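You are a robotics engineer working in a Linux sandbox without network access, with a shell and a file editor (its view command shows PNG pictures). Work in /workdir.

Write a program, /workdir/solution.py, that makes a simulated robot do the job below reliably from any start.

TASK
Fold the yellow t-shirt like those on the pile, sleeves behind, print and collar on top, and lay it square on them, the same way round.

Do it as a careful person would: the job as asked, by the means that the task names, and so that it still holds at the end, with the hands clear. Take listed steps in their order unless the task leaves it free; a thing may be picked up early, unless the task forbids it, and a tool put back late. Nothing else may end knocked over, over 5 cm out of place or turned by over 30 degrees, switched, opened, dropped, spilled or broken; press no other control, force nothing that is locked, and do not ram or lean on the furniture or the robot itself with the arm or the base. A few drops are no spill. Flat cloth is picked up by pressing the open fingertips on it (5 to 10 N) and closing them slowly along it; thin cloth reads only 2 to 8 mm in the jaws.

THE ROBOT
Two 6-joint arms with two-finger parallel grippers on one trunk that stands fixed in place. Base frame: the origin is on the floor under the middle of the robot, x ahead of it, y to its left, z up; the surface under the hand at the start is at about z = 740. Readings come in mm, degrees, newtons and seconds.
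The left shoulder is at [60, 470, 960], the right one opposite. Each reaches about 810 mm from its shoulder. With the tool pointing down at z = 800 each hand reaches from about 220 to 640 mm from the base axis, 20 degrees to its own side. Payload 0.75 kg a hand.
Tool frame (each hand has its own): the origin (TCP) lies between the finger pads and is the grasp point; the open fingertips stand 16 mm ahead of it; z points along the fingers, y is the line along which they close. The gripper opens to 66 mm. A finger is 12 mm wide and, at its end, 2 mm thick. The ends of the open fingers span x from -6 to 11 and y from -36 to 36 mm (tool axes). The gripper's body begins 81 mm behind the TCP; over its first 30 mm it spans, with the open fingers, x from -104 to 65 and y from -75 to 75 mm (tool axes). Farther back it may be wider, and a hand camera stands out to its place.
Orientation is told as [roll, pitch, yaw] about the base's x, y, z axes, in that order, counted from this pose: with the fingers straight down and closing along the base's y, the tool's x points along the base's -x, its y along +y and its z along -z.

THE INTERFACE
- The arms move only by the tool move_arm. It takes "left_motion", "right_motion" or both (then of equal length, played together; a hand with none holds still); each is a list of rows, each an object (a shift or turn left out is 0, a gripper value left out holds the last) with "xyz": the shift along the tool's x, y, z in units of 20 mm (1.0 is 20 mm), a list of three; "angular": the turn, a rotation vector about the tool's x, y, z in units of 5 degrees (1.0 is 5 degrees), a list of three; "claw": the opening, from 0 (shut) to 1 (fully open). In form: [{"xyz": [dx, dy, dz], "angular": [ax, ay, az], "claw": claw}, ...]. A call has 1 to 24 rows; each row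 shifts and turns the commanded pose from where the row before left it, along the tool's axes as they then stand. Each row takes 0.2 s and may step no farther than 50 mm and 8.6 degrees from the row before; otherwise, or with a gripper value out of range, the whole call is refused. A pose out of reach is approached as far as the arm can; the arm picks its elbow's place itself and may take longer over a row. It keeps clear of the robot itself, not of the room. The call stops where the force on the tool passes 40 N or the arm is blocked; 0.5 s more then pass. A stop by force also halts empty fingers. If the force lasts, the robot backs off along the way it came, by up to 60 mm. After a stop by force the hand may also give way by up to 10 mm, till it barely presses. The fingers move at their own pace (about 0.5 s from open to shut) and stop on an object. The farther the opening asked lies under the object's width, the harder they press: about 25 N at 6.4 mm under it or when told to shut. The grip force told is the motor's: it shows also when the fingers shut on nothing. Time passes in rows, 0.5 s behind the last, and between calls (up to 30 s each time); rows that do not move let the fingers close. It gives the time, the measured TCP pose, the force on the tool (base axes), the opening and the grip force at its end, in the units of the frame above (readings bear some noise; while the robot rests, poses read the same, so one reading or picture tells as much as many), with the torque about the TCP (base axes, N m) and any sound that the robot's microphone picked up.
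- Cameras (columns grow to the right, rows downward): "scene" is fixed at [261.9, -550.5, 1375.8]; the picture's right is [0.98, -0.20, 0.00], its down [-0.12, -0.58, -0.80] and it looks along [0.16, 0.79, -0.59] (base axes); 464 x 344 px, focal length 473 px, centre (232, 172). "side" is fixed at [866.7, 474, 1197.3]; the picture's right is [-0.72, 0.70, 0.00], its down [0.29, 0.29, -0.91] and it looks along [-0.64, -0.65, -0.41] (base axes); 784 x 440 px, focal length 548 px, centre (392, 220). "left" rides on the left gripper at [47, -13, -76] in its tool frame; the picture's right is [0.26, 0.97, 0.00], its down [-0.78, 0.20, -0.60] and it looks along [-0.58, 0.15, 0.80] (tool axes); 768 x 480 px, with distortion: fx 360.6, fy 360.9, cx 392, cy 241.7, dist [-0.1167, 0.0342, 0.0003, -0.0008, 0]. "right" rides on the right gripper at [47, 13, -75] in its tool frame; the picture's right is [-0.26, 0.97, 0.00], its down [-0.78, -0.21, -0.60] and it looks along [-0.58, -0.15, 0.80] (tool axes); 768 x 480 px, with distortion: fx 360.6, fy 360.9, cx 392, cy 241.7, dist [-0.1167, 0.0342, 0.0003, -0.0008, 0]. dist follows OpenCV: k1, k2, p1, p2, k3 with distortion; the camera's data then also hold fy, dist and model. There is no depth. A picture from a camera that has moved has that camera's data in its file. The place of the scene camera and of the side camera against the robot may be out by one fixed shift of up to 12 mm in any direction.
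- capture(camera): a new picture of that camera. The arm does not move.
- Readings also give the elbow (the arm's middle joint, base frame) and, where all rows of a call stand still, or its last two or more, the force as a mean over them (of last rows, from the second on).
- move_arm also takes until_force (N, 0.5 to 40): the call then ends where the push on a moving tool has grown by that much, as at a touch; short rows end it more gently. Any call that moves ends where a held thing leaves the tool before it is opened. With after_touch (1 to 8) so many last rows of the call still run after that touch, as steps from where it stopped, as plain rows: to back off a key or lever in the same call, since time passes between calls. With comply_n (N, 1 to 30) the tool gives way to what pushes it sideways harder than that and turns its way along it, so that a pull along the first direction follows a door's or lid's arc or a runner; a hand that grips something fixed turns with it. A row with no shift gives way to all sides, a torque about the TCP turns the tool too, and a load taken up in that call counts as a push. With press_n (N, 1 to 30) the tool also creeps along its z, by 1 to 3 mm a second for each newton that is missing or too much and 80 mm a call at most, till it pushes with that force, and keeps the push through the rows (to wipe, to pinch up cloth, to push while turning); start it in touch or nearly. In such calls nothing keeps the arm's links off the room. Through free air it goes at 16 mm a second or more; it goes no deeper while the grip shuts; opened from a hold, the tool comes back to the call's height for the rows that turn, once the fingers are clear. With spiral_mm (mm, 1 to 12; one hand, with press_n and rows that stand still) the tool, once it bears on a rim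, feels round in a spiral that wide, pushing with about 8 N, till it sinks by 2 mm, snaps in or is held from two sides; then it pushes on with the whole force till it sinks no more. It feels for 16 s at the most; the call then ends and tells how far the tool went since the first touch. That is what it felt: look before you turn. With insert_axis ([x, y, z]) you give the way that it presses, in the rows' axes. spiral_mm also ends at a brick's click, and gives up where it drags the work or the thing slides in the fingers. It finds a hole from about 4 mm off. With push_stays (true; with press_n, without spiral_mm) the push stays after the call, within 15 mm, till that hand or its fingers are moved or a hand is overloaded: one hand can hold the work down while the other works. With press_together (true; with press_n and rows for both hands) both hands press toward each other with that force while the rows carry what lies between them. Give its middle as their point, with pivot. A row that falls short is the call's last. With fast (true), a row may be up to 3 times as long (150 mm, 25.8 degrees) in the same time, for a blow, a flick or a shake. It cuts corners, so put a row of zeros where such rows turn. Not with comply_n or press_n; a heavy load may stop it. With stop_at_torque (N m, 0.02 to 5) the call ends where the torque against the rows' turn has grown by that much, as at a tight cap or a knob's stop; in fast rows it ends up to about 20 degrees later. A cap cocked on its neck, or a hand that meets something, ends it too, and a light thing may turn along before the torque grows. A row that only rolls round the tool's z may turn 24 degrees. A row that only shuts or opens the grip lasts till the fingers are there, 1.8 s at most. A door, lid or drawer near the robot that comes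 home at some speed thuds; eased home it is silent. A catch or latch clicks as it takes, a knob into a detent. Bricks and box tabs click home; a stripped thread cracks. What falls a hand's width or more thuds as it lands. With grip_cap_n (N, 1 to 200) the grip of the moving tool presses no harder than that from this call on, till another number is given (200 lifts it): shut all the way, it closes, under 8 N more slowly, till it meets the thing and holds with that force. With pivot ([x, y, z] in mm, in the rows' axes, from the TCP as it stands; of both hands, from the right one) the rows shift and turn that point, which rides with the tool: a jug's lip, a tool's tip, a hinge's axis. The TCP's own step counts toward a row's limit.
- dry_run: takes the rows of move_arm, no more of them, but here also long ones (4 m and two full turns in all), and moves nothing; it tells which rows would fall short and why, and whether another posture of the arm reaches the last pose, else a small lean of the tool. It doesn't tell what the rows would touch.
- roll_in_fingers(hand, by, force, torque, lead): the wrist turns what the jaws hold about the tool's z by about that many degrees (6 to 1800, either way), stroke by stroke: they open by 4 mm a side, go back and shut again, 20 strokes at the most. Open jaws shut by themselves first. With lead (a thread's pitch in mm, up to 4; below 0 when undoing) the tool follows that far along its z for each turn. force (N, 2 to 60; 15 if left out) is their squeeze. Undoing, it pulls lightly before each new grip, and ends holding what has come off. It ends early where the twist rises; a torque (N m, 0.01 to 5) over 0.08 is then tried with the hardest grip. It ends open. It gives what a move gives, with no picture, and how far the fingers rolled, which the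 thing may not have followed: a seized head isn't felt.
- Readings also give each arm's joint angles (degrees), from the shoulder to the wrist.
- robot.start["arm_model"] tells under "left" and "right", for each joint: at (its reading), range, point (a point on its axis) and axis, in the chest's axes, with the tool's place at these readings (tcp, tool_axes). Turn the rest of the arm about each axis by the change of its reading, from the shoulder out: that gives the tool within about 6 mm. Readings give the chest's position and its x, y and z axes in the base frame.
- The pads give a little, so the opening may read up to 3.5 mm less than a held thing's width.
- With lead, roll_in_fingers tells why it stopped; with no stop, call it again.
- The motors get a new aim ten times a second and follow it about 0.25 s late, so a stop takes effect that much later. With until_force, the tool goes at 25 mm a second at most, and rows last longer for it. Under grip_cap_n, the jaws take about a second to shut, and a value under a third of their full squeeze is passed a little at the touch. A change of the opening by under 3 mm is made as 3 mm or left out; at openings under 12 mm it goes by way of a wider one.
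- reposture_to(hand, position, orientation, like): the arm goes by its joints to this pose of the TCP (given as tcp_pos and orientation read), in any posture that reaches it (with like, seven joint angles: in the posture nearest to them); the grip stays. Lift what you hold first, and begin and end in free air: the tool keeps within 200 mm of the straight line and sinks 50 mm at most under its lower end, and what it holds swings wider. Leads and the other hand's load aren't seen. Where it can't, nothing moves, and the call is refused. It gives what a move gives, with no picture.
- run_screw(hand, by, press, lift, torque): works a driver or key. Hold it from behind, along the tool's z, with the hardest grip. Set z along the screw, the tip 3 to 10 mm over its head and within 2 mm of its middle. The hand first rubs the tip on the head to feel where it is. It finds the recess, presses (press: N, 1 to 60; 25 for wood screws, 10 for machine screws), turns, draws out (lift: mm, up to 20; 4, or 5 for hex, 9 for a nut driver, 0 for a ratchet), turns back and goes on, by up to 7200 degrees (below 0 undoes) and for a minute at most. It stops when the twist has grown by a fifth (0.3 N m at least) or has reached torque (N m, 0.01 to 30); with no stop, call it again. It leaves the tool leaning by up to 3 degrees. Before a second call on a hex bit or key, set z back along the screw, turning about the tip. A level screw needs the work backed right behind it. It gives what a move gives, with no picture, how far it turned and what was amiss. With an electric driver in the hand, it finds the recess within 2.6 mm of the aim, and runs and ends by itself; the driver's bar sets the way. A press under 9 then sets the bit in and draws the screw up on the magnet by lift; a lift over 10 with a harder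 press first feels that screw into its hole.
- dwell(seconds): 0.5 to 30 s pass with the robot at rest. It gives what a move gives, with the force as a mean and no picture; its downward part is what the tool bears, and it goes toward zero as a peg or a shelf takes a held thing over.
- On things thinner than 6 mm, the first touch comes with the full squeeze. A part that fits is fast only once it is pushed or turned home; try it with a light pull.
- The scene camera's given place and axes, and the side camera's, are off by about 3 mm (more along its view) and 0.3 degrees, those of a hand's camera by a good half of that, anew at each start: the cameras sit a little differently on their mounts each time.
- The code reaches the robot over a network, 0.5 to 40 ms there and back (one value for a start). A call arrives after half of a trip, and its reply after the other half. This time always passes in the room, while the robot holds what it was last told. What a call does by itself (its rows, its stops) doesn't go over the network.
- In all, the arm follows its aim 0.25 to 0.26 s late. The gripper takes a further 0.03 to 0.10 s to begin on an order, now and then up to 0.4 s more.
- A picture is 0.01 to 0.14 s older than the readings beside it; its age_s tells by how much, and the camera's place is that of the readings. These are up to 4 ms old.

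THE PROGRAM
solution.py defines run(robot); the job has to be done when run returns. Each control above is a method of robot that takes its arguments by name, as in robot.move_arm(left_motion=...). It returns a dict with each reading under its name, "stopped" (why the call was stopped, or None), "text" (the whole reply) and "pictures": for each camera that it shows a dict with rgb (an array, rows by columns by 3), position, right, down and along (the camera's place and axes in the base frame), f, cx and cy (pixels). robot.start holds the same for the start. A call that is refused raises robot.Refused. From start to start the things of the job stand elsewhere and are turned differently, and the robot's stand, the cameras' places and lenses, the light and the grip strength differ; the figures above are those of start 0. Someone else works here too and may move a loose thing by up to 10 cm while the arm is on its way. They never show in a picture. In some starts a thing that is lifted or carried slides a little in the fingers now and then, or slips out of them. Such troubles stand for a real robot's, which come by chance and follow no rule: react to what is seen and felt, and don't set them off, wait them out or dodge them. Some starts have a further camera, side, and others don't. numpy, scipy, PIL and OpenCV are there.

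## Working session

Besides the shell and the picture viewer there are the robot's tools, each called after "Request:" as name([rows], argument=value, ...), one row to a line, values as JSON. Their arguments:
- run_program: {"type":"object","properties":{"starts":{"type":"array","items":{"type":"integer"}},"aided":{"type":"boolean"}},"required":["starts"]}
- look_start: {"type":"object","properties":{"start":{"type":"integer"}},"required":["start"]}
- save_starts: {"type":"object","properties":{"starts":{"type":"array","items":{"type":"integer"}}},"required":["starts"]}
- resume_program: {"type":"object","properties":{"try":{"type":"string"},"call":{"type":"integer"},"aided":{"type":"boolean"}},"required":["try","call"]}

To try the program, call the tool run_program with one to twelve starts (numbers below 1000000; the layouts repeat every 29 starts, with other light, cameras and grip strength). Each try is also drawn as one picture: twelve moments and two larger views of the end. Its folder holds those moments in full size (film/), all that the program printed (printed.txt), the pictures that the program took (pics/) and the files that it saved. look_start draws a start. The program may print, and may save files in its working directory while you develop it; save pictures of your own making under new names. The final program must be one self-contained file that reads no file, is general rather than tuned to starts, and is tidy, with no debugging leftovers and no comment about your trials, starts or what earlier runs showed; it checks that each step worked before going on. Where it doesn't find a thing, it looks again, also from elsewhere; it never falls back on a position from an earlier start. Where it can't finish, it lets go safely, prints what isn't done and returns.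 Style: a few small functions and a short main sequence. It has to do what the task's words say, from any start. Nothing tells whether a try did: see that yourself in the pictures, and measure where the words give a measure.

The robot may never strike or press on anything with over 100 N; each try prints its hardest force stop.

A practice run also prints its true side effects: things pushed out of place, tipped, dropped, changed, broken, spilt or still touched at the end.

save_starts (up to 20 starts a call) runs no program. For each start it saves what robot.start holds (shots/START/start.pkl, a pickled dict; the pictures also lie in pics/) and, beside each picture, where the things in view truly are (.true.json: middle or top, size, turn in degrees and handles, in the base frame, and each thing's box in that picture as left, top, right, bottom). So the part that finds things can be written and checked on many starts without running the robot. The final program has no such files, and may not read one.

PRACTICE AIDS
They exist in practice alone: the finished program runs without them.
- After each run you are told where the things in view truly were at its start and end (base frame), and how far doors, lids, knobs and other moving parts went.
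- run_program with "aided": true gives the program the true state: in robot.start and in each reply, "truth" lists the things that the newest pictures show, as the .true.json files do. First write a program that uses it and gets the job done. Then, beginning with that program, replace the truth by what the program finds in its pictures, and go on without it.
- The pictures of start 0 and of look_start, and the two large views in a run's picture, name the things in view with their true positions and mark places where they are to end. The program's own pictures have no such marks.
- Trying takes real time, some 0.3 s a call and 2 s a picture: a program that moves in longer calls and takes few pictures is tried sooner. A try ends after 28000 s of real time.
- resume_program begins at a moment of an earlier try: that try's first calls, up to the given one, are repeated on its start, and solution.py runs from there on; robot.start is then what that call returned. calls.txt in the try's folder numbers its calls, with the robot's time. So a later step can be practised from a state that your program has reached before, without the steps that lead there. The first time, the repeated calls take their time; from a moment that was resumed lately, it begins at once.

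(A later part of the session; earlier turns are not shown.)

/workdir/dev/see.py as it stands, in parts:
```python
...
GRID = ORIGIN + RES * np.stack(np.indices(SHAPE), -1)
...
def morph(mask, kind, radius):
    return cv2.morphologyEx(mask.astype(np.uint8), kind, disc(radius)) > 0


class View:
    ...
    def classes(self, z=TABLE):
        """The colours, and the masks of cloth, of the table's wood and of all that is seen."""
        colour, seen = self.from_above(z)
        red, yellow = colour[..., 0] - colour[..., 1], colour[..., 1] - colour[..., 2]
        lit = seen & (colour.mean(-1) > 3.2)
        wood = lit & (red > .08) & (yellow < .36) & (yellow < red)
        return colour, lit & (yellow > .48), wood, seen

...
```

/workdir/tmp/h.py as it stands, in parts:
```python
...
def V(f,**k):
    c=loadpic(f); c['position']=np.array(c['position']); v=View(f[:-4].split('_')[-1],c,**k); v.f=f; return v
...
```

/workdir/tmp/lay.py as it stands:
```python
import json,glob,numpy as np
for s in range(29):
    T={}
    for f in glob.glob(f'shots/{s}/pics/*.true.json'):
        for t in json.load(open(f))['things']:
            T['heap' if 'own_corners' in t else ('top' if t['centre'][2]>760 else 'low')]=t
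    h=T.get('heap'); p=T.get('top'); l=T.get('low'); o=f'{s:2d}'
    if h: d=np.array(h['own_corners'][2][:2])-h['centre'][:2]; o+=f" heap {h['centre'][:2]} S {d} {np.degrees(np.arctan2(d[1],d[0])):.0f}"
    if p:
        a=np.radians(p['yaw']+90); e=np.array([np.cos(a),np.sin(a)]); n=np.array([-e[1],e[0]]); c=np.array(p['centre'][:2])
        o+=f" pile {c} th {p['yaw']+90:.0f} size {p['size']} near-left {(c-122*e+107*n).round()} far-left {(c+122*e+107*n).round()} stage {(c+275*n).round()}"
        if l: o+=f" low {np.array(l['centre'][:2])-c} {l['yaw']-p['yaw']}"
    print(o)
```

```bash
cd /workdir; cat dev/e7lib.py dev/e8.py; cat tmp/h.py tmp/fake.py; cat tmp/z.py; cat tmp/lg.sh
```

```text
PILES = {24: ((432, -327), 15), 28: ((549, -396), 25)}
def low(x, y, yaw, tilt, top=TABLE):
    pose = np.r_[x, y, 0, tilt * heading(yaw), yaw]
    R = rotation(pose)
    pose[:2] -= 16 * R[:2, 2]
    pose[2] = top - min((R @ [x, 0, 16])[2] for x in (-6, 11))
    return pose
def take(b, P, OP):
    b.swift(**{h: up(p, 90) for h, p in P.items()}, claw=OP / 66)
    b.go(**{h: [up(p, 30), up(p, -6)] for h, p in P.items()}, step=[30, 18])
    b.grip(P, 0, grip_cap_n=25)
def begin(robot, **cmd):
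    b = Bot(robot); b.side = True
    b.cmd = cmd
    b.sent = {h: reachable(h, p) for h, p in b.cmd.items()}
    log('start err', [b.read(h) - b.sent[h] for h in HANDS])
    assert max(np.abs(b.read(h) - b.sent[h])[:3].max() for h in HANDS) < 25
    b.truth = ([t for t in robot.start['truth'] if 'own_corners' in t] or [None])[0]
    return b
def corners(b):
    cs = np.array(b.truth['corners'])[:, :2]
    return [cs[np.argmax(cs @ d)].copy() for d in ((-1, -1), (1, -1), (1, 1), (-1, 1))]
def survey(b):
    b.swift(left=view('left', 450, 170), right=view('right', 430, -200, 1240), claw=1)
    b.snap('scene', 'side', 'left', 'right')
def half_fold(b):
    N, F, _, _ = corners(b)
    P = dict(left=low(F[0] - 15, F[1] + 5, -90, 44), right=low(N[0] + 17, N[1] + 14, 90, 35))
    take(b, P, 44)
    def at(y, z, tl, tr): return dict(left=np.r_[P['left'][0] + 5, y, TABLE + z + (z > 200) * 20, 0, -tl, -90], right=np.r_[P['right'][0] - 5, y, TABLE + z, 0, tr, 90])
    W = [at(-45, 150, 42, 25), at(-45, 295, 42, 10)]
    b.go(**{h: [w[h] for w in W] for h in HANDS}, step=35)
    b.snap('scene', 'side')
    yc = min(190, b.truth['neck'][1] + 10 - 32)
    log('yc', yc)
    W = [at(yc - 200, 200, 42, 15), at(yc - 100, 130, 45, 35), at(yc - 40, 75, 45, 45), at(yc, 40, 45, 45)]
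    b.go(**{h: [w[h] for w in W] for h in HANDS}, step=35)
    b.snap('scene', 'side')
    let_go(b, HANDS)
    survey(b)

def run(robot):
    b = begin(robot, left=view('left', 450, 300), right=view('right', 430, -130, 1240))
    see = lambda: b.snap('scene')
    N, F, _, _ = corners(b)
    P = dict(left=low(F[0] - 14, F[1] + 3, -90, 44), right=low(N[0] + 16, N[1] + 10, 90, 35))
    b.swift(**{h: up(p, 90) for h, p in P.items()}, claw=44 / 66)
    b.go(**{h: up(p, 25) for h, p in P.items()}, step=30)
    b.go(**{h: up(p, -6 if h == 'left' else -10) for h, p in P.items()}, step=18)
    b.grip(P, 0, grip_cap_n=25)
    def at(y, z, tl, tr): return dict(left=np.r_[P['left'][0] + 4, y, TABLE + z + (z > 200) * 20, 0, -tl, -90], right=np.r_[P['right'][0] - 4, y, TABLE + z, 0, tr, 90])
    W = [at(-45, 150, 42, 25), at(-45, 295, 42, 10)]
    b.go(**{h: [w[h] for w in W] for h in HANDS}, step=35)
    see()
    yc = min(190, b.truth['neck'][1] + 10 - 55)
    log('yc', yc)
    W = [at(yc - 180, 210, 42, 15), at(yc - 90, 150, 50, 35), at(yc, 90, 55, 40)]
    b.go(**{h: [w[h] for w in W] for h in HANDS}, step=35)
    see()
    b.grip(HANDS, .6)
    see()
    b.go(**at(yc + 15, 160, 55, 40), step=25)
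    survey(b)
import sys,glob,time,ast,pickle,os; sys.path.insert(0,'/workdir/tmp')
from geo import grid,loadpic
from scipy.optimize import least_squares
from scipy import ndimage
src=open('/workdir/dev/b2.py').read().replace('open("log.txt", "w")','None')
exec(src); exec(open('/workdir/dev/see.py').read())
def V(f,**k):
    c=loadpic(f); c['position']=np.array(c['position']); v=View(f[:-4].split('_')[-1],c,**k); v.f=f; return v
def show(colour,seen=None):
    im=np.clip(np.exp(colour)-3,0,255).astype(np.uint8)
    if seen is not None: im[~seen]=0
    return im
def px(p): return tuple(int(round(a)) for a in ((np.asarray(p)-ORIGIN)/RES)[::-1])
def flip(im): return np.ascontiguousarray(im[::-1,::-1])
def truths(d):
    return [(l[:l.index('{')],ast.literal_eval(l[l.index('{'):])) for l in open(d+'/log.txt') if l.startswith('[capture]')]
# kinematic stand-in to catch coding errors
import sys,pickle,numpy as np,os
os.chdir('/workdir/tmp'); sys.path.insert(0,'/workdir')
from scipy.spatial.transform import Rotation as Rot
import solution as S
class R:
    Refused=Exception
    def __init__(s):
        s.start=pickle.load(open('/workdir/shots/11/start.pkl','rb')); s.t=0; s.n=0
        s.p={h:np.array(s.start[h+'_tcp_pos'],float) for h in S.HANDS}
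        s.R={h:Rot.from_euler('xyz',s.start[h+'_orientation'],degrees=True).as_matrix()@S.DOWN for h in S.HANDS}
        s.start['truth']=s.truth()
    def truth(s):
        st=[dict(own_corners=[[461,243,741],[489,202,742],[429,103,764],[447,170,741]],neck=[460,173,803]),
            dict(own_corners=[[415,-2,865],[398,175,755],[417,241,1068],[395,80,741]],neck=[317,262,854]),
            dict(own_corners=[[294,-205,781],[351,0,742],[329,308,748],[558,-29,751]],neck=[428,212,742]),
            dict(own_corners=[[240,-140,781],[580,-140,742],[678,227,748],[358,220,751]],neck=[410,315,742]),
            dict(own_corners=[[580,-65,781],[360,-65,742],[460,300,748],[678,302,751]],neck=[410,390,742]),
            dict(own_corners=[[460,180,781],[360,180,742],[460,80,748],[360,80,751]],neck=[410,160,742])][min(s.n,5)]
        return [dict(st,centre=[float(sys.argv[1]),200,780]),dict(size=1,centre=[483,-421,771],yaw=-107)]
    def rep(s):
        d=dict(t=round(s.t,1),stopped=None,text='')
        for h in S.HANDS:
            d.update({h+'_tcp_pos':list(s.p[h]),h+'_orientation':list(Rot.from_matrix(s.R[h]@S.DOWN).as_euler('xyz',degrees=True)),h+'_force':0,h+'_gripper_width':4,h+'_gripper_force':25})
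        return d
    def move_arm(s,fast=False,**k):
        if 'grip_cap_n' in k: s.n+=1
        for h in S.HANDS:
            rows=k.get(h+'_motion',[])
            for r in rows:
                x=np.array(r.get('xyz',[0,0,0]))*20;a=np.array(r.get('angular',[0,0,0]))*5
                assert np.linalg.norm(x)<=(150 if fast else 50) and np.linalg.norm(a)<=(25.8 if fast else 8.6)
                s.p[h]=s.p[h]+s.R[h]@x; s.R[h]=s.R[h]@Rot.from_rotvec(a,degrees=True).as_matrix()
                q=S.Bot.read(type('B',(),{'last':s.rep()}),h)
                if S.slack(h,q[:3],q[3:5])[0]<-4: S.log('  !! path',h,q,S.slack(h,q[:3],q[3:5]))
        s.t+=.5+.2*max(len(k.get(h+'_motion',[])) for h in S.HANDS)
        return s.rep()
    def capture(s,camera):
        return dict(s.rep(),pictures={camera:0},truth=s.truth())
S.run(R())
# zoomed crops round the cloth: z.py dir cols pattern...
import sys,glob; sys.path.insert(0,'/workdir/tmp')
from geo import *
d=glob.glob('runs/'+sys.argv[1]+'*')[0]; L=[]
for spec in sys.argv[3:]:
    name,*at=spec.split('@')
    for f in sorted(glob.glob(f'{d}/pics/{name}.png')):
        c=loadpic(f); im=c['rgb']
        if at:
            p=np.array(eval(at[0]),float); u=project(c,p); r=210*c['f']/((p-c['position'])@c['along'])
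            if not np.isfinite(u).all(): continue
            s=200/r; im=cv2.warpAffine(im,np.array([[s,0,200-s*u[0]],[0,s,200-s*u[1]]]),(400,400),flags=cv2.INTER_CUBIC)
        else:
            s=400/im.shape[1]; im=cv2.warpAffine(im,np.array([[s,0,0],[0,s,0.]]),(400,400))
        cv2.putText(im,f.split('/')[-1][:-4],(3,14),0,.45,(0,255,0),1); L.append(im)
cv2.imwrite('tmp/a.png',grid(L,int(sys.argv[2]))[...,::-1])
grep -v "capture\] ('left\|capture\] ('right" runs/$1*/log.txt | cut -c1-${2:-200} | grep -v "^\[move_arm.*None \[\]$"
```

```bash
cd /workdir; cat tmp/pp.py; echo ------; cat tmp/m5.py; echo -----; cat tmp/geo.py; echo ----; cat tmp/s2.py; ls runs; ls runs/009_start24/pics | tr '\n' ' '; python3 tmp/lay.py
```

```text
import sys; sys.path.insert(0,'/workdir/tmp')
from h import *
d=glob.glob('runs/'+sys.argv[1]+'*')[0]
fixed=[V(f) for f in sorted(glob.glob('shots/24/pics/000_s*.png'))]
hands=[V(f'{d}/pics/{n}.png') for n in sys.argv[2:]]
register(fixed+hands)
L=[]
for v in hands:
    colour,cloth,wood,seen=v.classes(778)
    m=morph(cloth,cv2.MORPH_CLOSE,12)
    cs=cv2.findContours(m.astype(np.uint8),cv2.RETR_EXTERNAL,cv2.CHAIN_APPROX_NONE)[0]
    im=show(colour,seen)
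    for c in cs:
        if cv2.contourArea(c)*4>20000:
            r=cv2.minAreaRect(c[:,0,::-1].astype(np.float32)*RES+ORIGIN.astype(np.float32)); print(v.f,v.fix,np.round(r[0]),np.round(r[1]),round(r[2],1))
            cv2.polylines(im,[np.array([px(p) for p in cv2.boxPoints(r)])],True,(0,255,0))
    L.append(flip(im))
cv2.imwrite('tmp/a.png',grid(L,2)[...,::-1])
------
import sys,glob; sys.path.insert(0,'/workdir/tmp')
from geo import *
L=[]
for s in (18,11):
    F=sorted(glob.glob(f'runs/007_start{s}/pics/*scene.png'))
    for f in (F[-4],F[-1]):
        im=ortho(loadpic(f),z=744,res=1,X=(200,800),Y=(-350,500)).copy()
        for x in range(300,800,100): cv2.line(im,(0,800-x),(980,800-x),(0,160,0))
        for y in range(-300,500,100): cv2.line(im,(500-y,0),(500-y,600),(0,160,0) if y else (255,0,0))
        L.append(im)
cv2.imwrite('tmp/a.png',grid(L,2)[...,::-1])
-----
import numpy as np,cv2,json
def project(cam,P):
    d=np.asarray(P,float)-np.asarray(cam['position'])
    z=d@np.asarray(cam['along']); zz=np.where(z>1,z,np.nan)
    x=d@np.asarray(cam['right'])/zz; y=d@np.asarray(cam['down'])/zz
    if 'dist' in cam:
        k1,k2,p1,p2,k3=cam['dist']; r=x*x+y*y; g=1+k1*r+k2*r*r
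        g=np.where(r<2.5,g,np.nan)
        x,y=x*g+2*p1*x*y+p2*(r+2*x*x),y*g+p1*(r+2*y*y)+2*p2*x*y
    return np.stack([cam['f']*x+cam['cx'],cam.get('fy',cam['f'])*y+cam['cy']],-1)
def ortho(cam,z=740,res=3,X=(100,1000),Y=(-850,750)):
    xs=np.arange(X[1],X[0],-res);ys=np.arange(Y[1],Y[0],-res)
    xx,yy=np.meshgrid(xs,ys,indexing='ij')
    uv=np.nan_to_num(project(cam,np.stack([xx,yy,np.full(xx.shape,z)],-1)),nan=-9).astype(np.float32)
    return cv2.remap(cam['rgb'],uv[...,0],uv[...,1],cv2.INTER_LINEAR)
def grid(L,n):
    L=list(L)
    while len(L)%n: L.append(np.zeros_like(L[0]))
    return np.vstack([np.hstack(L[i:i+n]) for i in range(0,len(L),n)])
def loadpic(p):
    c=json.load(open(p[:-4]+'.json')); c['rgb']=cv2.imread(p)[...,::-1].copy(); return c
----
import sys,glob; sys.path.insert(0,'/workdir/tmp')
from geo import *
run,cam,idx=sys.argv[1],sys.argv[2],[int(i) for i in sys.argv[3].split(',')]
X=eval(sys.argv[4]); Y=eval(sys.argv[5]); res=float(sys.argv[6]); cols=int(sys.argv[7])
L=[]
for s in sys.argv[8:]:
    F=sorted(glob.glob(f'runs/{run}_start{s}/pics/*{cam}.png'))
    for i in idx:
        if i>=len(F): L.append(np.zeros_like(L[0])); continue
        im=ortho(loadpic(F[i]),z=746,res=res,X=X,Y=Y).copy()
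        cv2.putText(im,f'{s}:{F[i].split("/")[-1][:-4]}',(3,12),0,.4,(0,255,255)); L.append(im)
cv2.imwrite('tmp/a.png',grid(L,cols)[...,::-1])
002_start1
004_start1
005_start11
005_start18
005_start21
005_start24
005_start3
005_start9
006_start11
006_start18
006_start21
006_start9
007_start10
007_start11
007_start14
007_start18
007_start21
007_start24
007_start28
007_start3
007_start5
007_start6
007_start7
007_start9
008_start10
008_start11
008_start14
008_start18
008_start21
008_start24
008_start28
008_start3
008_start5
008_start6
008_start7
008_start9
009_start10
009_start11
009_start14
009_start18
009_start21
009_start24
009_start28
009_start3
009_start5
009_start6
009_start7
009_start9
010_start24
011_start24
012_start28
013_start24
014_start24
015_start24
016_start24
017_start24
018_start24
019_start24
020_start24
021_start24
022_start24
023_start24
024_start24
025_start24
000_left.json 000_left.png 000_right.json 000_right.png 000_scene.json 000_scene.png 000_side.json 000_side.png 002_left.json 002_left.png 003_right.json 003_right.png 011_scene.json 011_scene.png 012_side.json 012_side.png 015_scene.json 015_scene.png 016_side.json 016_side.png 017_right.json 017_right.png 024_scene.json 024_scene.png 025_side.json 025_side.png 031_scene.json 031_scene.png 032_side.json 032_side.png 033_left.json 033_left.png 040_scene.json 040_scene.png 041_side.json 041_side.png 043_scene.json 043_scene.png 044_side.json 044_side.png 048_scene.json 048_scene.png 049_side.json 049_side.png 050_left.json 050_left.png 051_right.json 051_right.png 059_scene.json 059_scene.png 060_side.json 060_side.png 062_scene.json 062_scene.png 063_side.json 063_side.png 067_scene.json 067_scene.png 068_side.json 068_side.png 069_left.json 069_left.png 070_right.json 070_right.png 076_scene.json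 076_scene.png 077_side.json 077_side.png 081_scene.json 081_scene.png 082_side.json 082_side.png 083_left.json 083_left.png 084_right.json 084_right.png 091_scene.json 091_scene.png 092_side.json 092_side.png 094_scene.json 094_scene.png 095_side.json 095_side.png 100_scene.json 100_scene.png 101_side.json 101_side.png 102_left.json 102_left.png 103_right.json 103_right.png 110_scene.json 110_scene.png 111_side.json 111_side.png 113_scene.json 113_scene.png 114_side.json 114_side.png 116_scene.json 116_scene.png 117_side.json 117_side.png 121_scene.json 121_scene.png 122_side.json 122_side.png 123_right.json 123_right.png  0 heap [474.0, 209.0] S [  -5. -106.] -93
 1 heap [458.0, 349.0] S [-38. -99.] -111 pile [ 492. -262.] th 32 size [215.0, 244.0, 21.0] near-left [ 332. -236.] far-left [ 539. -107.] stage [346. -29.] low [5. 9.] -3.0
 2 heap [356.0, 196.0] S [ -25. -103.] -104
 3 heap [432.0, 243.0] S [ -29. -102.] -106 pile [ 426. -431.] th 22 size [215.0, 244.0, 21.0] near-left [ 273. -377.] far-left [ 499. -286.] stage [ 323. -176.] low [ 8. 11.] -3.0
 4 heap [354.0, 169.0] S [-52. -92.] -119 pile [ 437. -351.] th -7 size [215.0, 244.0, 21.0] near-left [ 329. -230.] far-left [ 571. -260.] stage [471. -78.] low [ 9. -4.] -3.0
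 5 heap [359.0, 240.0] S [-51. -93.] -119 pile [ 460. -322.] th 11 size [215.0, 244.0, 21.0] near-left [ 320. -240.] far-left [ 559. -194.] stage [408. -52.] low [11. 12.] -3.0
 6 heap [409.0, 224.0] S [ -28. -102.] -105 pile [ 537. -403.] th 16 size [215.0, 244.0, 21.0] near-left [ 390. -334.] far-left [ 625. -267.] stage [ 461. -139.]
 7 heap [391.0, 174.0] S [-38. -99.] -111 pile [ 431. -416.] th -12 size [215.0, 244.0, 21.0] near-left [ 334. -286.] far-left [ 573. -337.] stage [ 488. -147.] low [ 9. -3.] -3.0
 8 heap [380.0, 260.0] S [ -26. -103.] -104 pile [ 411. -285.] th 2 size [215.0, 244.0, 21.0] near-left [ 285. -182.] far-left [ 529. -174.] stage [401. -10.] low [9. 5.] -2.0
 9 heap [440.0, 193.0] S [-55. -90.] -121 pile [ 513. -432.] th -20 size [215.0, 244.0, 21.0] near-left [ 435. -290.] far-left [ 664. -373.] stage [ 607. -174.] low [10.  2.] -3.0
10 heap [444.0, 265.0] S [-43. -96.] -114 pile [ 405. -290.] th -8 size [215.0, 244.0, 21.0] near-left [ 299. -167.] far-left [ 541. -201.] stage [443. -18.] low [10. -5.] -3.0
11 heap [463.0, 129.0] S [-60. -88.] -124 pile [ 473. -420.] th -14 size [215.0, 244.0, 21.0] near-left [ 381. -287.] far-left [ 617. -346.] stage [ 540. -153.] low [10. -1.] -3.0
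12 heap [345.0, 160.0] S [  -9. -106.] -95 pile [ 402. -358.] th -9 size [215.0, 244.0, 21.0] near-left [ 298. -233.] far-left [ 539. -271.] stage [445. -86.] low [ 9. -5.] -3.0
13 heap [409.0, 281.0] S [   4. -105.] -88 pile [ 409. -280.] th -19 size [215.0, 244.0, 21.0] near-left [ 328. -139.] far-left [ 559. -219.] stage [499. -20.] low [10.  1.] -3.0
14 heap [389.0, 265.0] S [-59. -88.] -124 pile [ 397. -355.] th -5 size [215.0, 244.0, 21.0] near-left [ 285. -238.] far-left [ 528. -259.] stage [421. -81.] low [ 9. -2.] -2.0
15 heap [422.0, 261.0] S [-52. -92.] -119 pile [ 519. -358.] th 2 size [215.0, 244.0, 21.0] near-left [ 393. -255.] far-left [ 637. -247.] stage [509. -83.] low [9. 5.] -3.0
16 heap [349.0, 348.0] S [ -37. -100.] -110 pile [ 408. -287.] th 17 size [215.0, 244.0, 21.0] near-left [ 260. -220.] far-left [ 493. -149.] stage [328. -24.] low [ 9. 13.] -2.0
17 heap [371.0, 198.0] S [ -15. -104.] -98
18 heap [478.0, 199.0] S [-43. -96.] -114 pile [ 463. -450.] th -27 size [215.0, 244.0, 21.0] near-left [ 403. -299.] far-left [ 620. -410.] stage [ 588. -205.] low [10.  4.] -3.0
19 heap [471.0, 334.0] S [ -20. -104.] -101 pile [ 583. -320.] th 12 size [215.0, 244.0, 21.0] near-left [ 441. -241.] far-left [ 680. -190.] stage [526. -51.] low [11. 13.] -3.0
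20 heap [376.0, 212.0] S [ -33. -100.] -108 pile [ 385. -280.] th 12 size [215.0, 244.0, 21.0] near-left [ 243. -201.] far-left [ 482. -150.] stage [328. -11.] low [11. 13.] -3.0
21 heap [461.0, 219.0] S [-72. -79.] -132 pile [ 441. -382.] th -13 size [215.0, 244.0, 21.0] near-left [ 346. -250.] far-left [ 584. -305.] stage [ 503. -114.] low [10. -3.] -2.0
22 heap [419.0, 172.0] S [ -16. -105.] -99 pile [ 416. -482.] th 30 size [215.0, 244.0, 21.0] near-left [ 257. -450.] far-left [ 468. -328.] stage [ 278. -244.] low [6. 8.] -2.0
23 heap [435.0, 185.0] S [-54. -91.] -121
24 heap [466.0, 291.0] S [ -18. -104.] -100 pile [ 432. -327.] th 15 size [215.0, 244.0, 21.0] near-left [ 286. -255.] far-left [ 522. -192.] stage [361. -61.] low [10. 13.] -2.0
25 heap [323.0, 320.0] S [-42. -97.] -113 pile [ 390. -218.] th -7 size [215.0, 244.0, 21.0] near-left [282. -97.] far-left [ 524. -127.] stage [424.  55.] low [ 9. -3.] -3.0
26 heap [385.0, 163.0] S [-65. -83.] -128 pile [ 409. -447.] th 20 size [215.0, 244.0, 21.0] near-left [ 258. -388.] far-left [ 487. -305.] stage [ 315. -189.] low [ 9. 12.] -2.0
27 heap [439.0, 126.0] S [-51. -93.] -119 pile [ 439. -492.] th 20 size [215.0, 244.0, 21.0] near-left [ 288. -433.] far-left [ 517. -350.] stage [ 345. -234.] low [ 9. 12.] -3.0
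28 heap [499.0, 162.0] S [   4. -106.] -88 pile [ 549. -396.] th 25 size [215.0, 244.0, 21.0] near-left [ 393. -351.] far-left [ 614. -247.] stage [ 433. -147.] low [7. 8.] -3.0
```

```bash
cd /workdir; python3 tmp/s2.py 009 left 2,3,4,5 "(150,850)" "(-350,600)" 2.4 4 3 5 6 7 9 10; cp tmp/a.png tmp/b.png;  python3 tmp/s2.py 009 left 2,3,4,5 "(150,850)" "(-350,600)" 2.4 4 11 14 18 21 24 28
```

```text
(no output)
```

View /workdir/tmp/b.png

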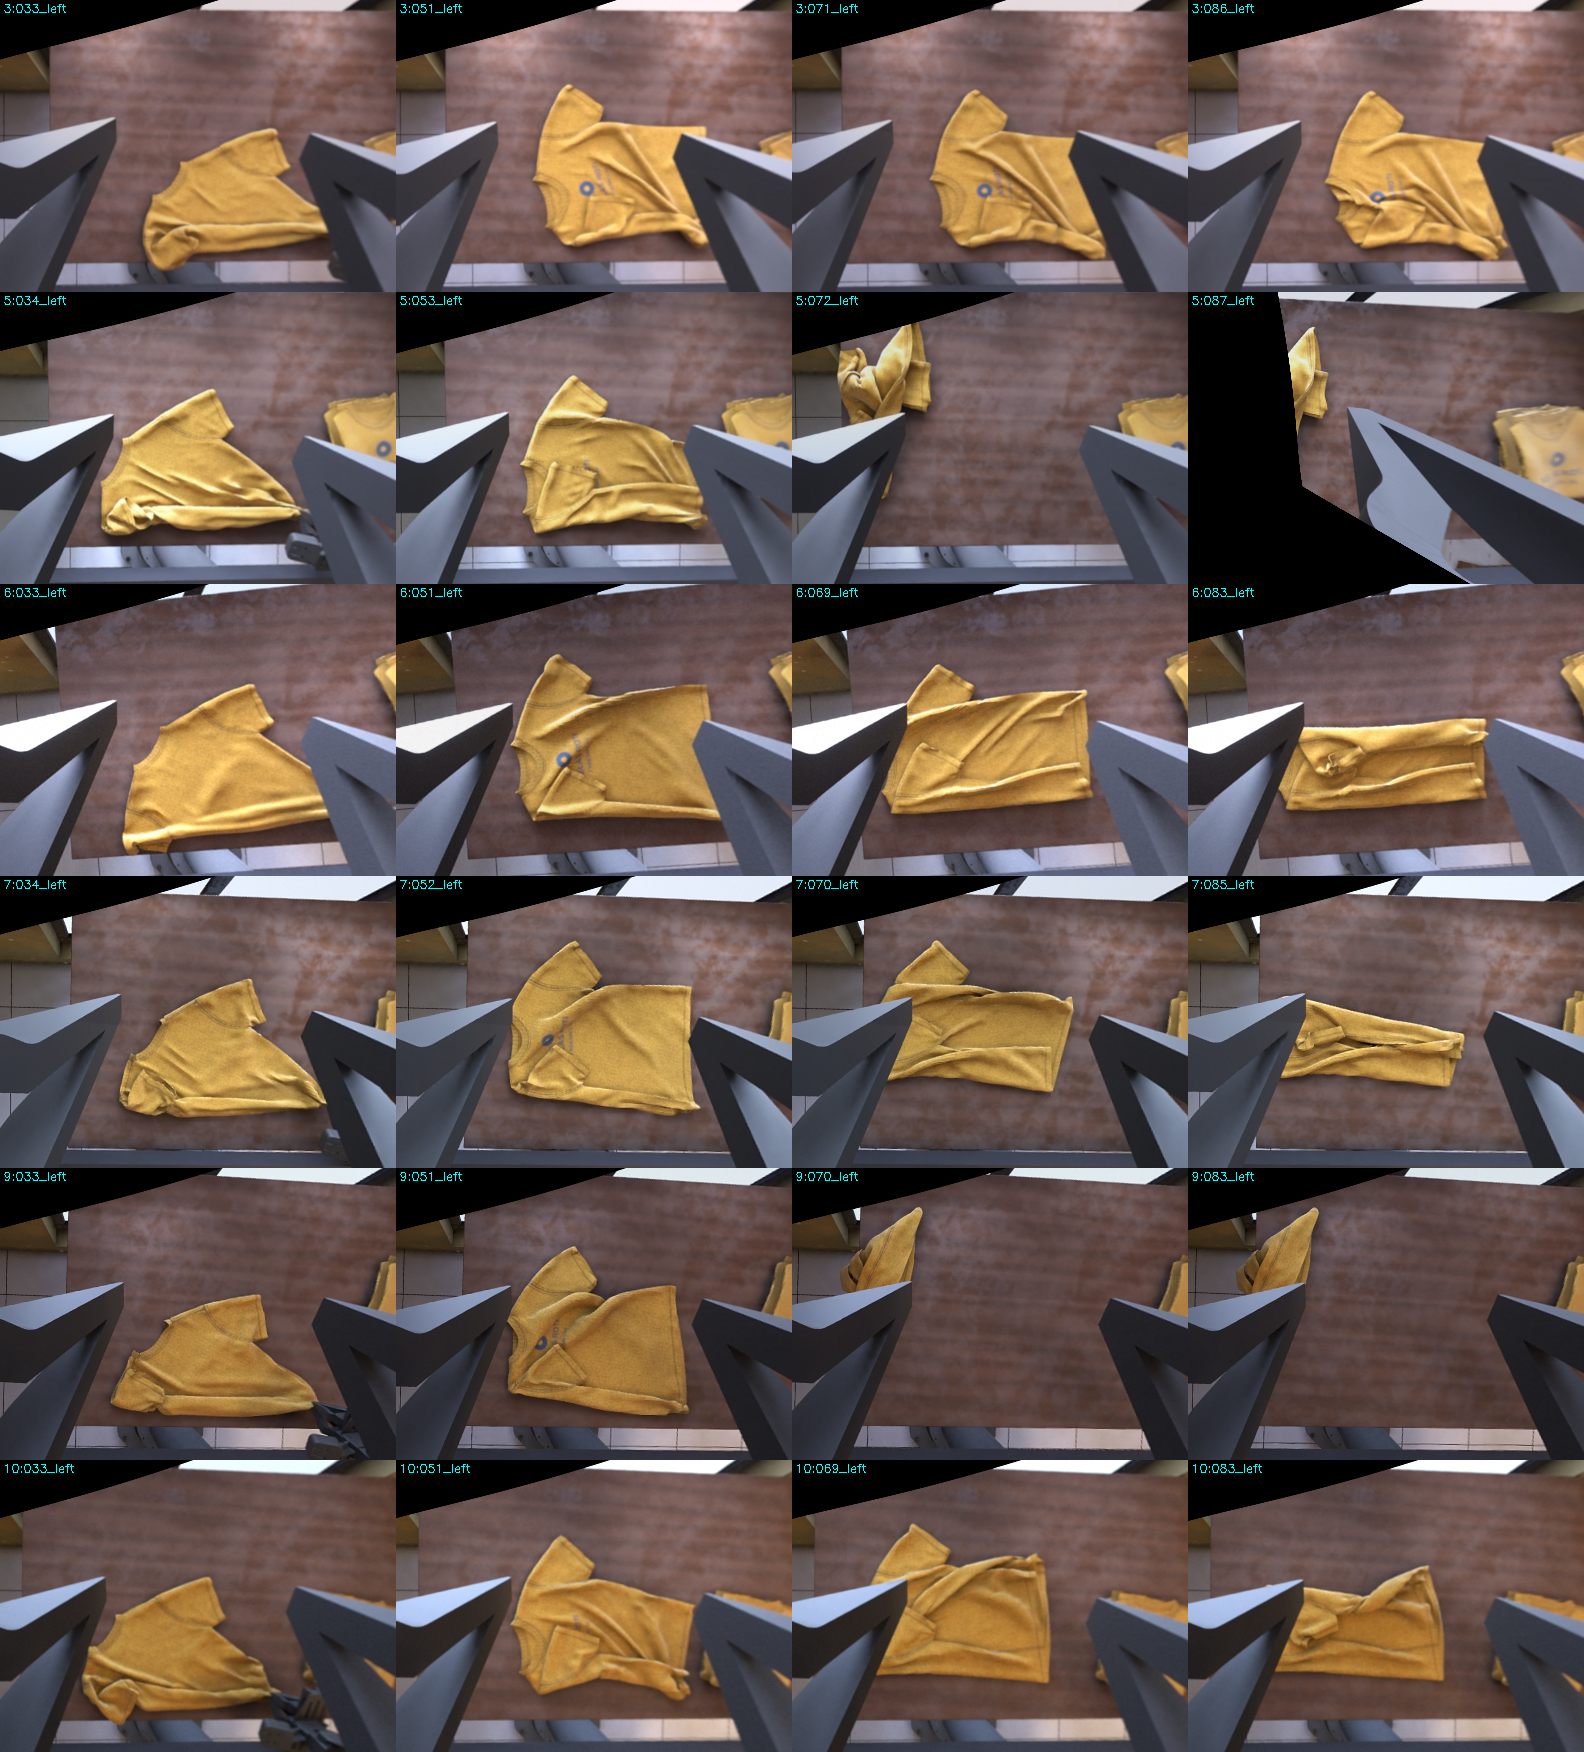

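View /workdir/tmp/a.png

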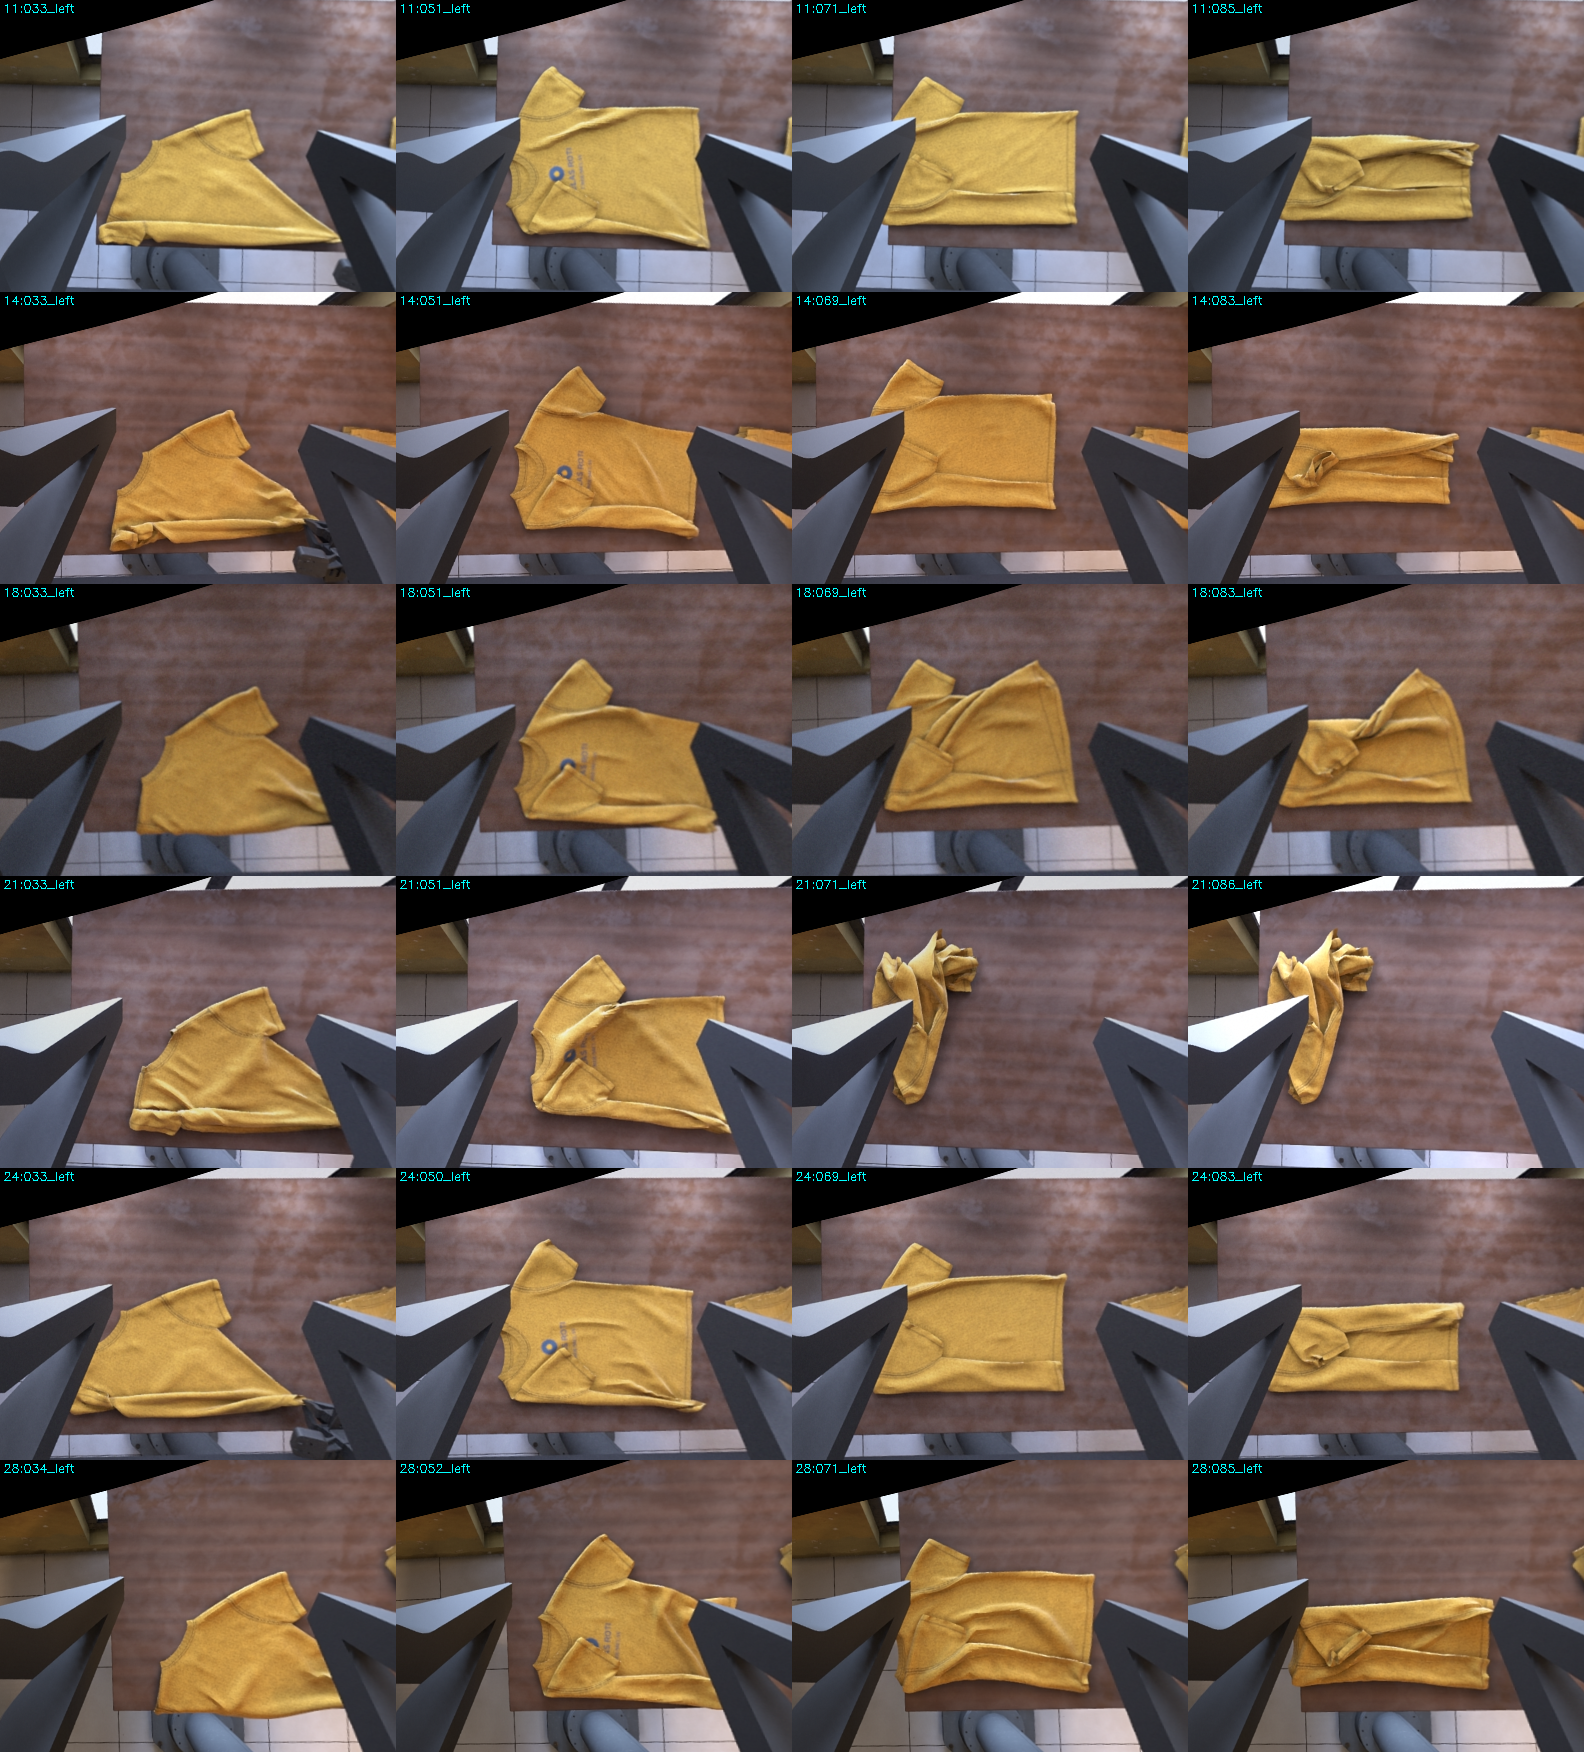

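```bash
cd /workdir; ls runs/017_start24 runs/022_start24; grep -h "capture" runs/009_start*/log.txt | head -0; for s in 3 5 6 7 9 10 11 14 18 21 24 28; do grep "capture\] ('scene" runs/009_start$s/log.txt | sed -n '1,2p' | sed "s/.*own_corners': //" | cut -c1-90 | tr '\n' ' '; echo; done
cat > tmp/m6.py <<'E'
import sys; sys.path.insert(0,'/workdir/tmp')
from h import *
for s in (3,5,6,7,9,10,11,14,18,21,24,28):
    out=[]
    for cam,i in (('left',3),('right',1),('scene',0)):
        v=V(sorted(glob.glob(f'runs/009_start{s}/pics/*{cam}.png'))[i])
        c,cloth,wood,seen=v.classes()
        y=c[...,1]-c[...,2]; r=c[...,0]-c[...,1]; m=c.mean(-1)
        cl=morph(cloth,cv2.MORPH_ERODE,10)&(GRID[...,1]<330)
        ink=morph(cl,cv2.MORPH_CLOSE,50)&~cloth
        out.append(f"{cam} wood y{np.median(y[wood]):.2f} r{np.median(r[wood]):.2f} m{np.median(m[wood]):.1f} cloth y{np.median(y[cl]):.2f} r{np.median(r[cl]):.2f} m{np.median(m[cl]):.1f} ink{np.percentile(y[ink],10) if ink.any() else 0:.2f}")
    print(s,' | '.join(out))
E
python3 tmp/m6.py
```

```text
runs/017_start24:
calls.txt
film
film.png
log.txt
pics
printed.txt
solution.py

runs/022_start24:
calls.txt
film
film.png
log.txt
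pics
printed.txt
solution.py
[[400.0, -2.0, 858.0], [416.0, 65.0, 1032.0], [413.0, 24.0, 1375.0], [415.0, 73.0, 875.0]] [[419.0, 25.0, 744.0], [399.0, 181.0, 760.0], [413.0, 249.0, 1081.0], [396.0, 94.0, 741.0] 
[[425.0, -2.0, 869.0], [377.0, 68.0, 1045.0], [412.0, 8.0, 1377.0], [415.0, 64.0, 884.0]], [[432.0, 26.0, 742.0], [369.0, 186.0, 755.0], [424.0, 240.0, 1062.0], [385.0, 83.0, 741.0] 
[[436.0, 34.0, 813.0], [378.0, 54.0, 984.0], [410.0, 9.0, 1374.0], [423.0, 88.0, 873.0]],  [[419.0, 15.0, 743.0], [325.0, 144.0, 772.0], [418.0, 244.0, 1125.0], [368.0, 113.0, 741.0 
[[419.0, -15.0, 867.0], [367.0, 80.0, 1042.0], [415.0, 12.0, 1373.0], [413.0, 68.0, 883.0] [[434.0, 13.0, 742.0], [359.0, 207.0, 755.0], [420.0, 242.0, 1064.0], [381.0, 106.0, 741.0 
[[417.0, -17.0, 870.0], [413.0, 65.0, 1041.0], [410.0, 11.0, 1378.0], [405.0, 60.0, 885.0] [[429.0, 13.0, 744.0], [388.0, 191.0, 757.0], [417.0, 241.0, 1067.0], [387.0, 84.0, 741.0] 
[[428.0, -43.0, 875.0], [423.0, 48.0, 1043.0], [413.0, 7.0, 1378.0], [414.0, 41.0, 886.0]] [[437.0, 0.0, 742.0], [388.0, 173.0, 756.0], [418.0, 238.0, 1060.0], [392.0, 83.0, 741.0]] 
[[425.0, -21.0, 859.0], [383.0, 52.0, 1030.0], [408.0, 13.0, 1377.0], [410.0, 58.0, 871.0] [[437.0, -10.0, 742.0], [366.0, 182.0, 754.0], [415.0, 243.0, 1079.0], [384.0, 71.0, 741.0 
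[[431.0, -11.0, 871.0], [388.0, 45.0, 1042.0], [407.0, 15.0, 1380.0], [415.0, 62.0, 889.0] [[439.0, 13.0, 742.0], [359.0, 159.0, 758.0], [413.0, 241.0, 1065.0], [396.0, 94.0, 741.0] 
[[409.0, 6.0, 859.0], [423.0, 64.0, 1035.0], [407.0, 10.0, 1376.0], [419.0, 75.0, 877.0]], [[403.0, -3.0, 746.0], [385.0, 181.0, 757.0], [415.0, 238.0, 1076.0], [381.0, 86.0, 741.0] 
[[439.0, -10.0, 863.0], [400.0, 55.0, 1033.0], [415.0, 7.0, 1376.0], [414.0, 62.0, 880.0]] [[442.0, 8.0, 742.0], [393.0, 176.0, 757.0], [422.0, 237.0, 1069.0], [388.0, 90.0, 741.0]] 
[[372.0, 18.0, 860.0], [419.0, 55.0, 1036.0], [410.0, 13.0, 1378.0], [431.0, 51.0, 874.0]] [[369.0, -10.0, 750.0], [373.0, 198.0, 754.0], [418.0, 243.0, 1075.0], [394.0, 84.0, 741.0 
[[444.0, -14.0, 861.0], [382.0, 26.0, 1027.0], [409.0, 15.0, 1377.0], [404.0, 58.0, 871.0] [[447.0, -1.0, 742.0], [398.0, 133.0, 770.0], [423.0, 243.0, 1071.0], [384.0, 69.0, 741.0] 
3 left wood y0.03 r0.24 m4.7 cloth y0.65 r0.28 m5.0 ink-0.07 | right wood y-0.02 r0.19 m4.5 cloth y0.65 r0.23 m4.7 ink0.10 | scene wood y0.01 r0.20 m4.7 cloth y0.57 r0.24 m5.0 ink0.07
5 left wood y0.01 r0.20 m4.6 cloth y0.64 r0.23 m4.9 ink0.27 | right wood y0.01 r0.23 m4.5 cloth y0.68 r0.27 m4.9 ink-0.26 | scene wood y0.07 r0.31 m4.7 cloth y0.67 r0.34 m5.0 ink0.10
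6 left wood y0.01 r0.23 m4.4 cloth y0.66 r0.27 m4.8 ink0.16 | right wood y0.02 r0.26 m4.7 cloth y0.66 r0.28 m5.1 ink-0.26 | scene wood y0.01 r0.27 m4.6 cloth y0.63 r0.31 m4.7 ink0.13
7 left wood y0.04 r0.21 m4.5 cloth y0.67 r0.23 m4.9 ink-0.03 | right wood y0.04 r0.20 m4.3 cloth y0.74 r0.29 m4.6 ink-0.22 | scene wood y0.05 r0.22 m4.6 cloth y0.63 r0.28 m4.8 ink-0.00
9 left wood y0.04 r0.25 m4.3 cloth y0.70 r0.31 m4.7 ink0.03 | right wood y0.06 r0.24 m4.1 cloth y0.79 r0.33 m4.5 ink-0.20 | scene wood y0.10 r0.31 m4.3 cloth y0.69 r0.37 m4.7 ink0.02
10 left wood y0.06 r0.25 m4.5 cloth y0.74 r0.32 m4.8 ink0.31 | right wood y0.12 r0.26 m4.3 cloth y0.82 r0.33 m4.7 ink-0.13 | scene wood y0.12 r0.30 m4.3 cloth y0.71 r0.34 m4.7 ink0.03
11 left wood y-0.01 r0.16 m4.6 cloth y0.61 r0.18 m5.0 ink-0.13 | right wood y0.04 r0.20 m4.7 cloth y0.68 r0.24 m5.0 ink0.19 | scene wood y-0.00 r0.20 m4.6 cloth y0.60 r0.21 m5.1 ink0.23
14 left wood y0.08 r0.29 m4.5 cloth y0.74 r0.33 m4.8 ink-0.12 | right wood y0.10 r0.34 m4.4 cloth y0.84 r0.43 m4.7 ink-0.14 | scene wood y0.08 r0.28 m4.6 cloth y0.67 r0.34 m4.9 ink0.04
18 left wood y0.05 r0.25 m4.4 cloth y0.69 r0.28 m4.8 ink0.10 | right wood y0.07 r0.32 m4.1 cloth y0.79 r0.40 m4.5 ink0.20 | scene wood y0.04 r0.26 m4.3 cloth y0.68 r0.30 m4.7 ink0.25
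21 left wood y-0.01 r0.22 m4.6 cloth y0.65 r0.28 m4.9 ink0.15 | right wood y0.01 r0.29 m4.3 cloth y0.71 r0.36 m4.6 ink-0.24 | scene wood y-0.01 r0.22 m4.7 cloth y0.57 r0.27 m5.0 ink-0.02
24 left wood y0.03 r0.21 m4.5 cloth y0.64 r0.24 m5.0 ink-0.22 | right wood y0.02 r0.20 m4.6 cloth y0.67 r0.24 m4.9 ink-0.24 | scene wood y0.00 r0.20 m4.8 cloth y0.56 r0.20 m5.2 ink-0.15
28 left wood y0.09 r0.27 m4.4 cloth y0.71 r0.29 m4.8 ink0.03 | right wood y0.09 r0.30 m4.4 cloth y0.80 r0.37 m4.7 ink-0.16 | scene wood y0.10 r0.27 m4.6 cloth y0.72 r0.33 m4.9 ink0.11
```

```bash
cd /workdir; sed -n '/^def run/,$p' runs/017_start24/solution.py; echo; echo =====; sed -n '/^def run/,$p' runs/018_start24/solution.py; echo ====; sed -n '/^def run/,$p' runs/022_start24/solution.py; grep -h "right\|left" runs/018_start24/log.txt | grep cmd | cut -c1-170 | head -20
```

```text
def run(robot):
    b = begin(robot, left=view('left', 450, 170), right=view('right', 430, -200, 1240))
    see = lambda: b.snap('scene', 'side')
    pc, pa = PILES[24]; pc = vec(*pc)
    p = low(*pc, -20, 0, 781)
    b.swift(right=up(p, 90), claw=1)
    b.go(right=[up(p, 30), up(p, -4)], step=[30, 18])
    b.go(right=up(p, -4) + (0, 0, 0, 0, 0, 45), turn=5)
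    piles(b)
    b.go(right=up(p, -4) + (0, -50, 0, 0, 0, 45), step=15)
    b.go(right=up(p, 100) + (0, -50, 0, 0, 0, 45))
    b.swift(right=view('right', 430, -400, 1240))
    piles(b)
    N, F, _, _ = corners(b)
    m = (N + F) / 2
    P = dict(left=low(m[0], m[1] + 8, 0, 8))
    take(b, P, 44)
    L = lambda y, z, lean=0: aim('left', vec(m[0], m[1] + y, TABLE + z), 0, (0, lean))
    b.go(left=[L(40, 80), L(150, 150, -10), L(260, 170, -20), L(340, 150, -25)], step=35)
    see()
    b.go(left=[L(410, 90, -30), L(460, 40, -30)], step=35)
    see()
    let_go(b, ['left'], .5)
    b.swift(left=view('left', 430, 380, 1200), claw=1)
    see(); b.snap('left')

=====
def run(robot):
    b = begin(robot, left=view('left', 450, 170), right=view('right', 430, -200, 1240))
    see = lambda: b.snap('scene', 'side')
    pc, pa = PILES[24]; pc = vec(*pc) + (5, 6)
    shove(b, pc, pa, (-95, -107), 90, 70)
    b.swift(right=view('right', 430, -330, 1240), claw=1)
    pc, pa = piles(b)
    N, F, _, _ = corners(b)
    m = (N + F) / 2
    P = dict(right=low(m[0], m[1] + 8, 0, 8))
    P = dict(right=level('right', np.r_[m[0], m[1] + 8, TABLE + 16], 90))
    log(P)
    yaw = P['right'][5]
    take(b, P, 44)
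    R = lambda x, y, z, lean=0: aim('right', vec(x, y, TABLE + z), yaw, (0, lean))
    edge = pc[1] + 107
    b.go(right=[R(m[0], m[1] - 40, 90), R(m[0], edge + 40, 150), R(m[0], edge - 50, 150)], step=35)
    see()
    b.go(right=[R(m[0], edge - 140, 130)], step=35)
    see()
    b.go(right=[R(m[0], edge - 230, 75)], step=35)
    see()
    let_go(b, ['right'], .5)
    b.swift(right=view('right', 430, -330, 1200), claw=1)
    see(); b.snap('right')
====
def run(robot):
    b = begin(robot, left=view('left', 450, 170), right=view('right', 430, -330, 1240))
    see = lambda: b.snap('scene')
    pc, pa = vec(446, -277), -7
    c = vec(424, 124)
    p = low(*c, 50, 0)
    b.swift(left=up(p, 100), claw=1)
    b.go(left=[up(p, 35), up(p, -2)], step=[30, 18])
    b.go(left=up(p, -2) + (0, 0, 0, 0, 0, -102), turn=6)
    goal = pc + 275 * heading(pa + 90)
    q = low(*goal, -52, 16)
    b.go(left=up(q, -2), step=20)
    b.go(left=up(q, 100))
    b.swift(left=view('left', 430, 60, 1200))
    see(); b.snap('left')
    cs = corners(b)
    m = (cs[0] + cs[1]) / 2
    log('m', m, cs)
    n = heading(pa + 90)
    P = dict(right=level('right', np.r_[m + 8 * n, TABLE + 16], pa + 90))
    yaw = P['right'][5]
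    take(b, P, 50)
    R = lambda s, z: aim('right', np.r_[pc + s * n, TABLE + z], yaw)
    b.go(right=[R(150, 90), R(120, 140), R(60, 150)], step=35)
    see()
    b.go(right=[R(-20, 130)], step=35)
    see()
    b.go(right=[R(-100, 75)], step=35)
    see()
    let_go(b, ['right'], .5)
    b.swift(right=view('right', 446, -277, 1150), claw=1)
    piles(b)
    right 10 cmd [ 382. -483.  870.   -5.   19.   -2.] err [2. 5. 8. 0. 1. 1.] F [1.1, -0.6, 3.2] w 0.0 23.3
    right 12 cmd [ 355. -381.  762.   -5.   19.   17.] err [-2.  4.  2. -0.  1. -0.] F [5.6, -0.1, -3.4] w 0.0 23.4
    right 4 cmd [ 360. -401.  880.   -5.   19.   13.] err [-6.  5. -3. -1.  1.  1.] F [-1.1, 0.3, -3.8] w 0.0 22.5
    right 9 cmd [ 430. -330. 1240.   34.   13.  181.] err [-3. -6.  1. -0.  1. -0.] F [-4.8, -2.4, -6.5] w 66.0 0.0
```

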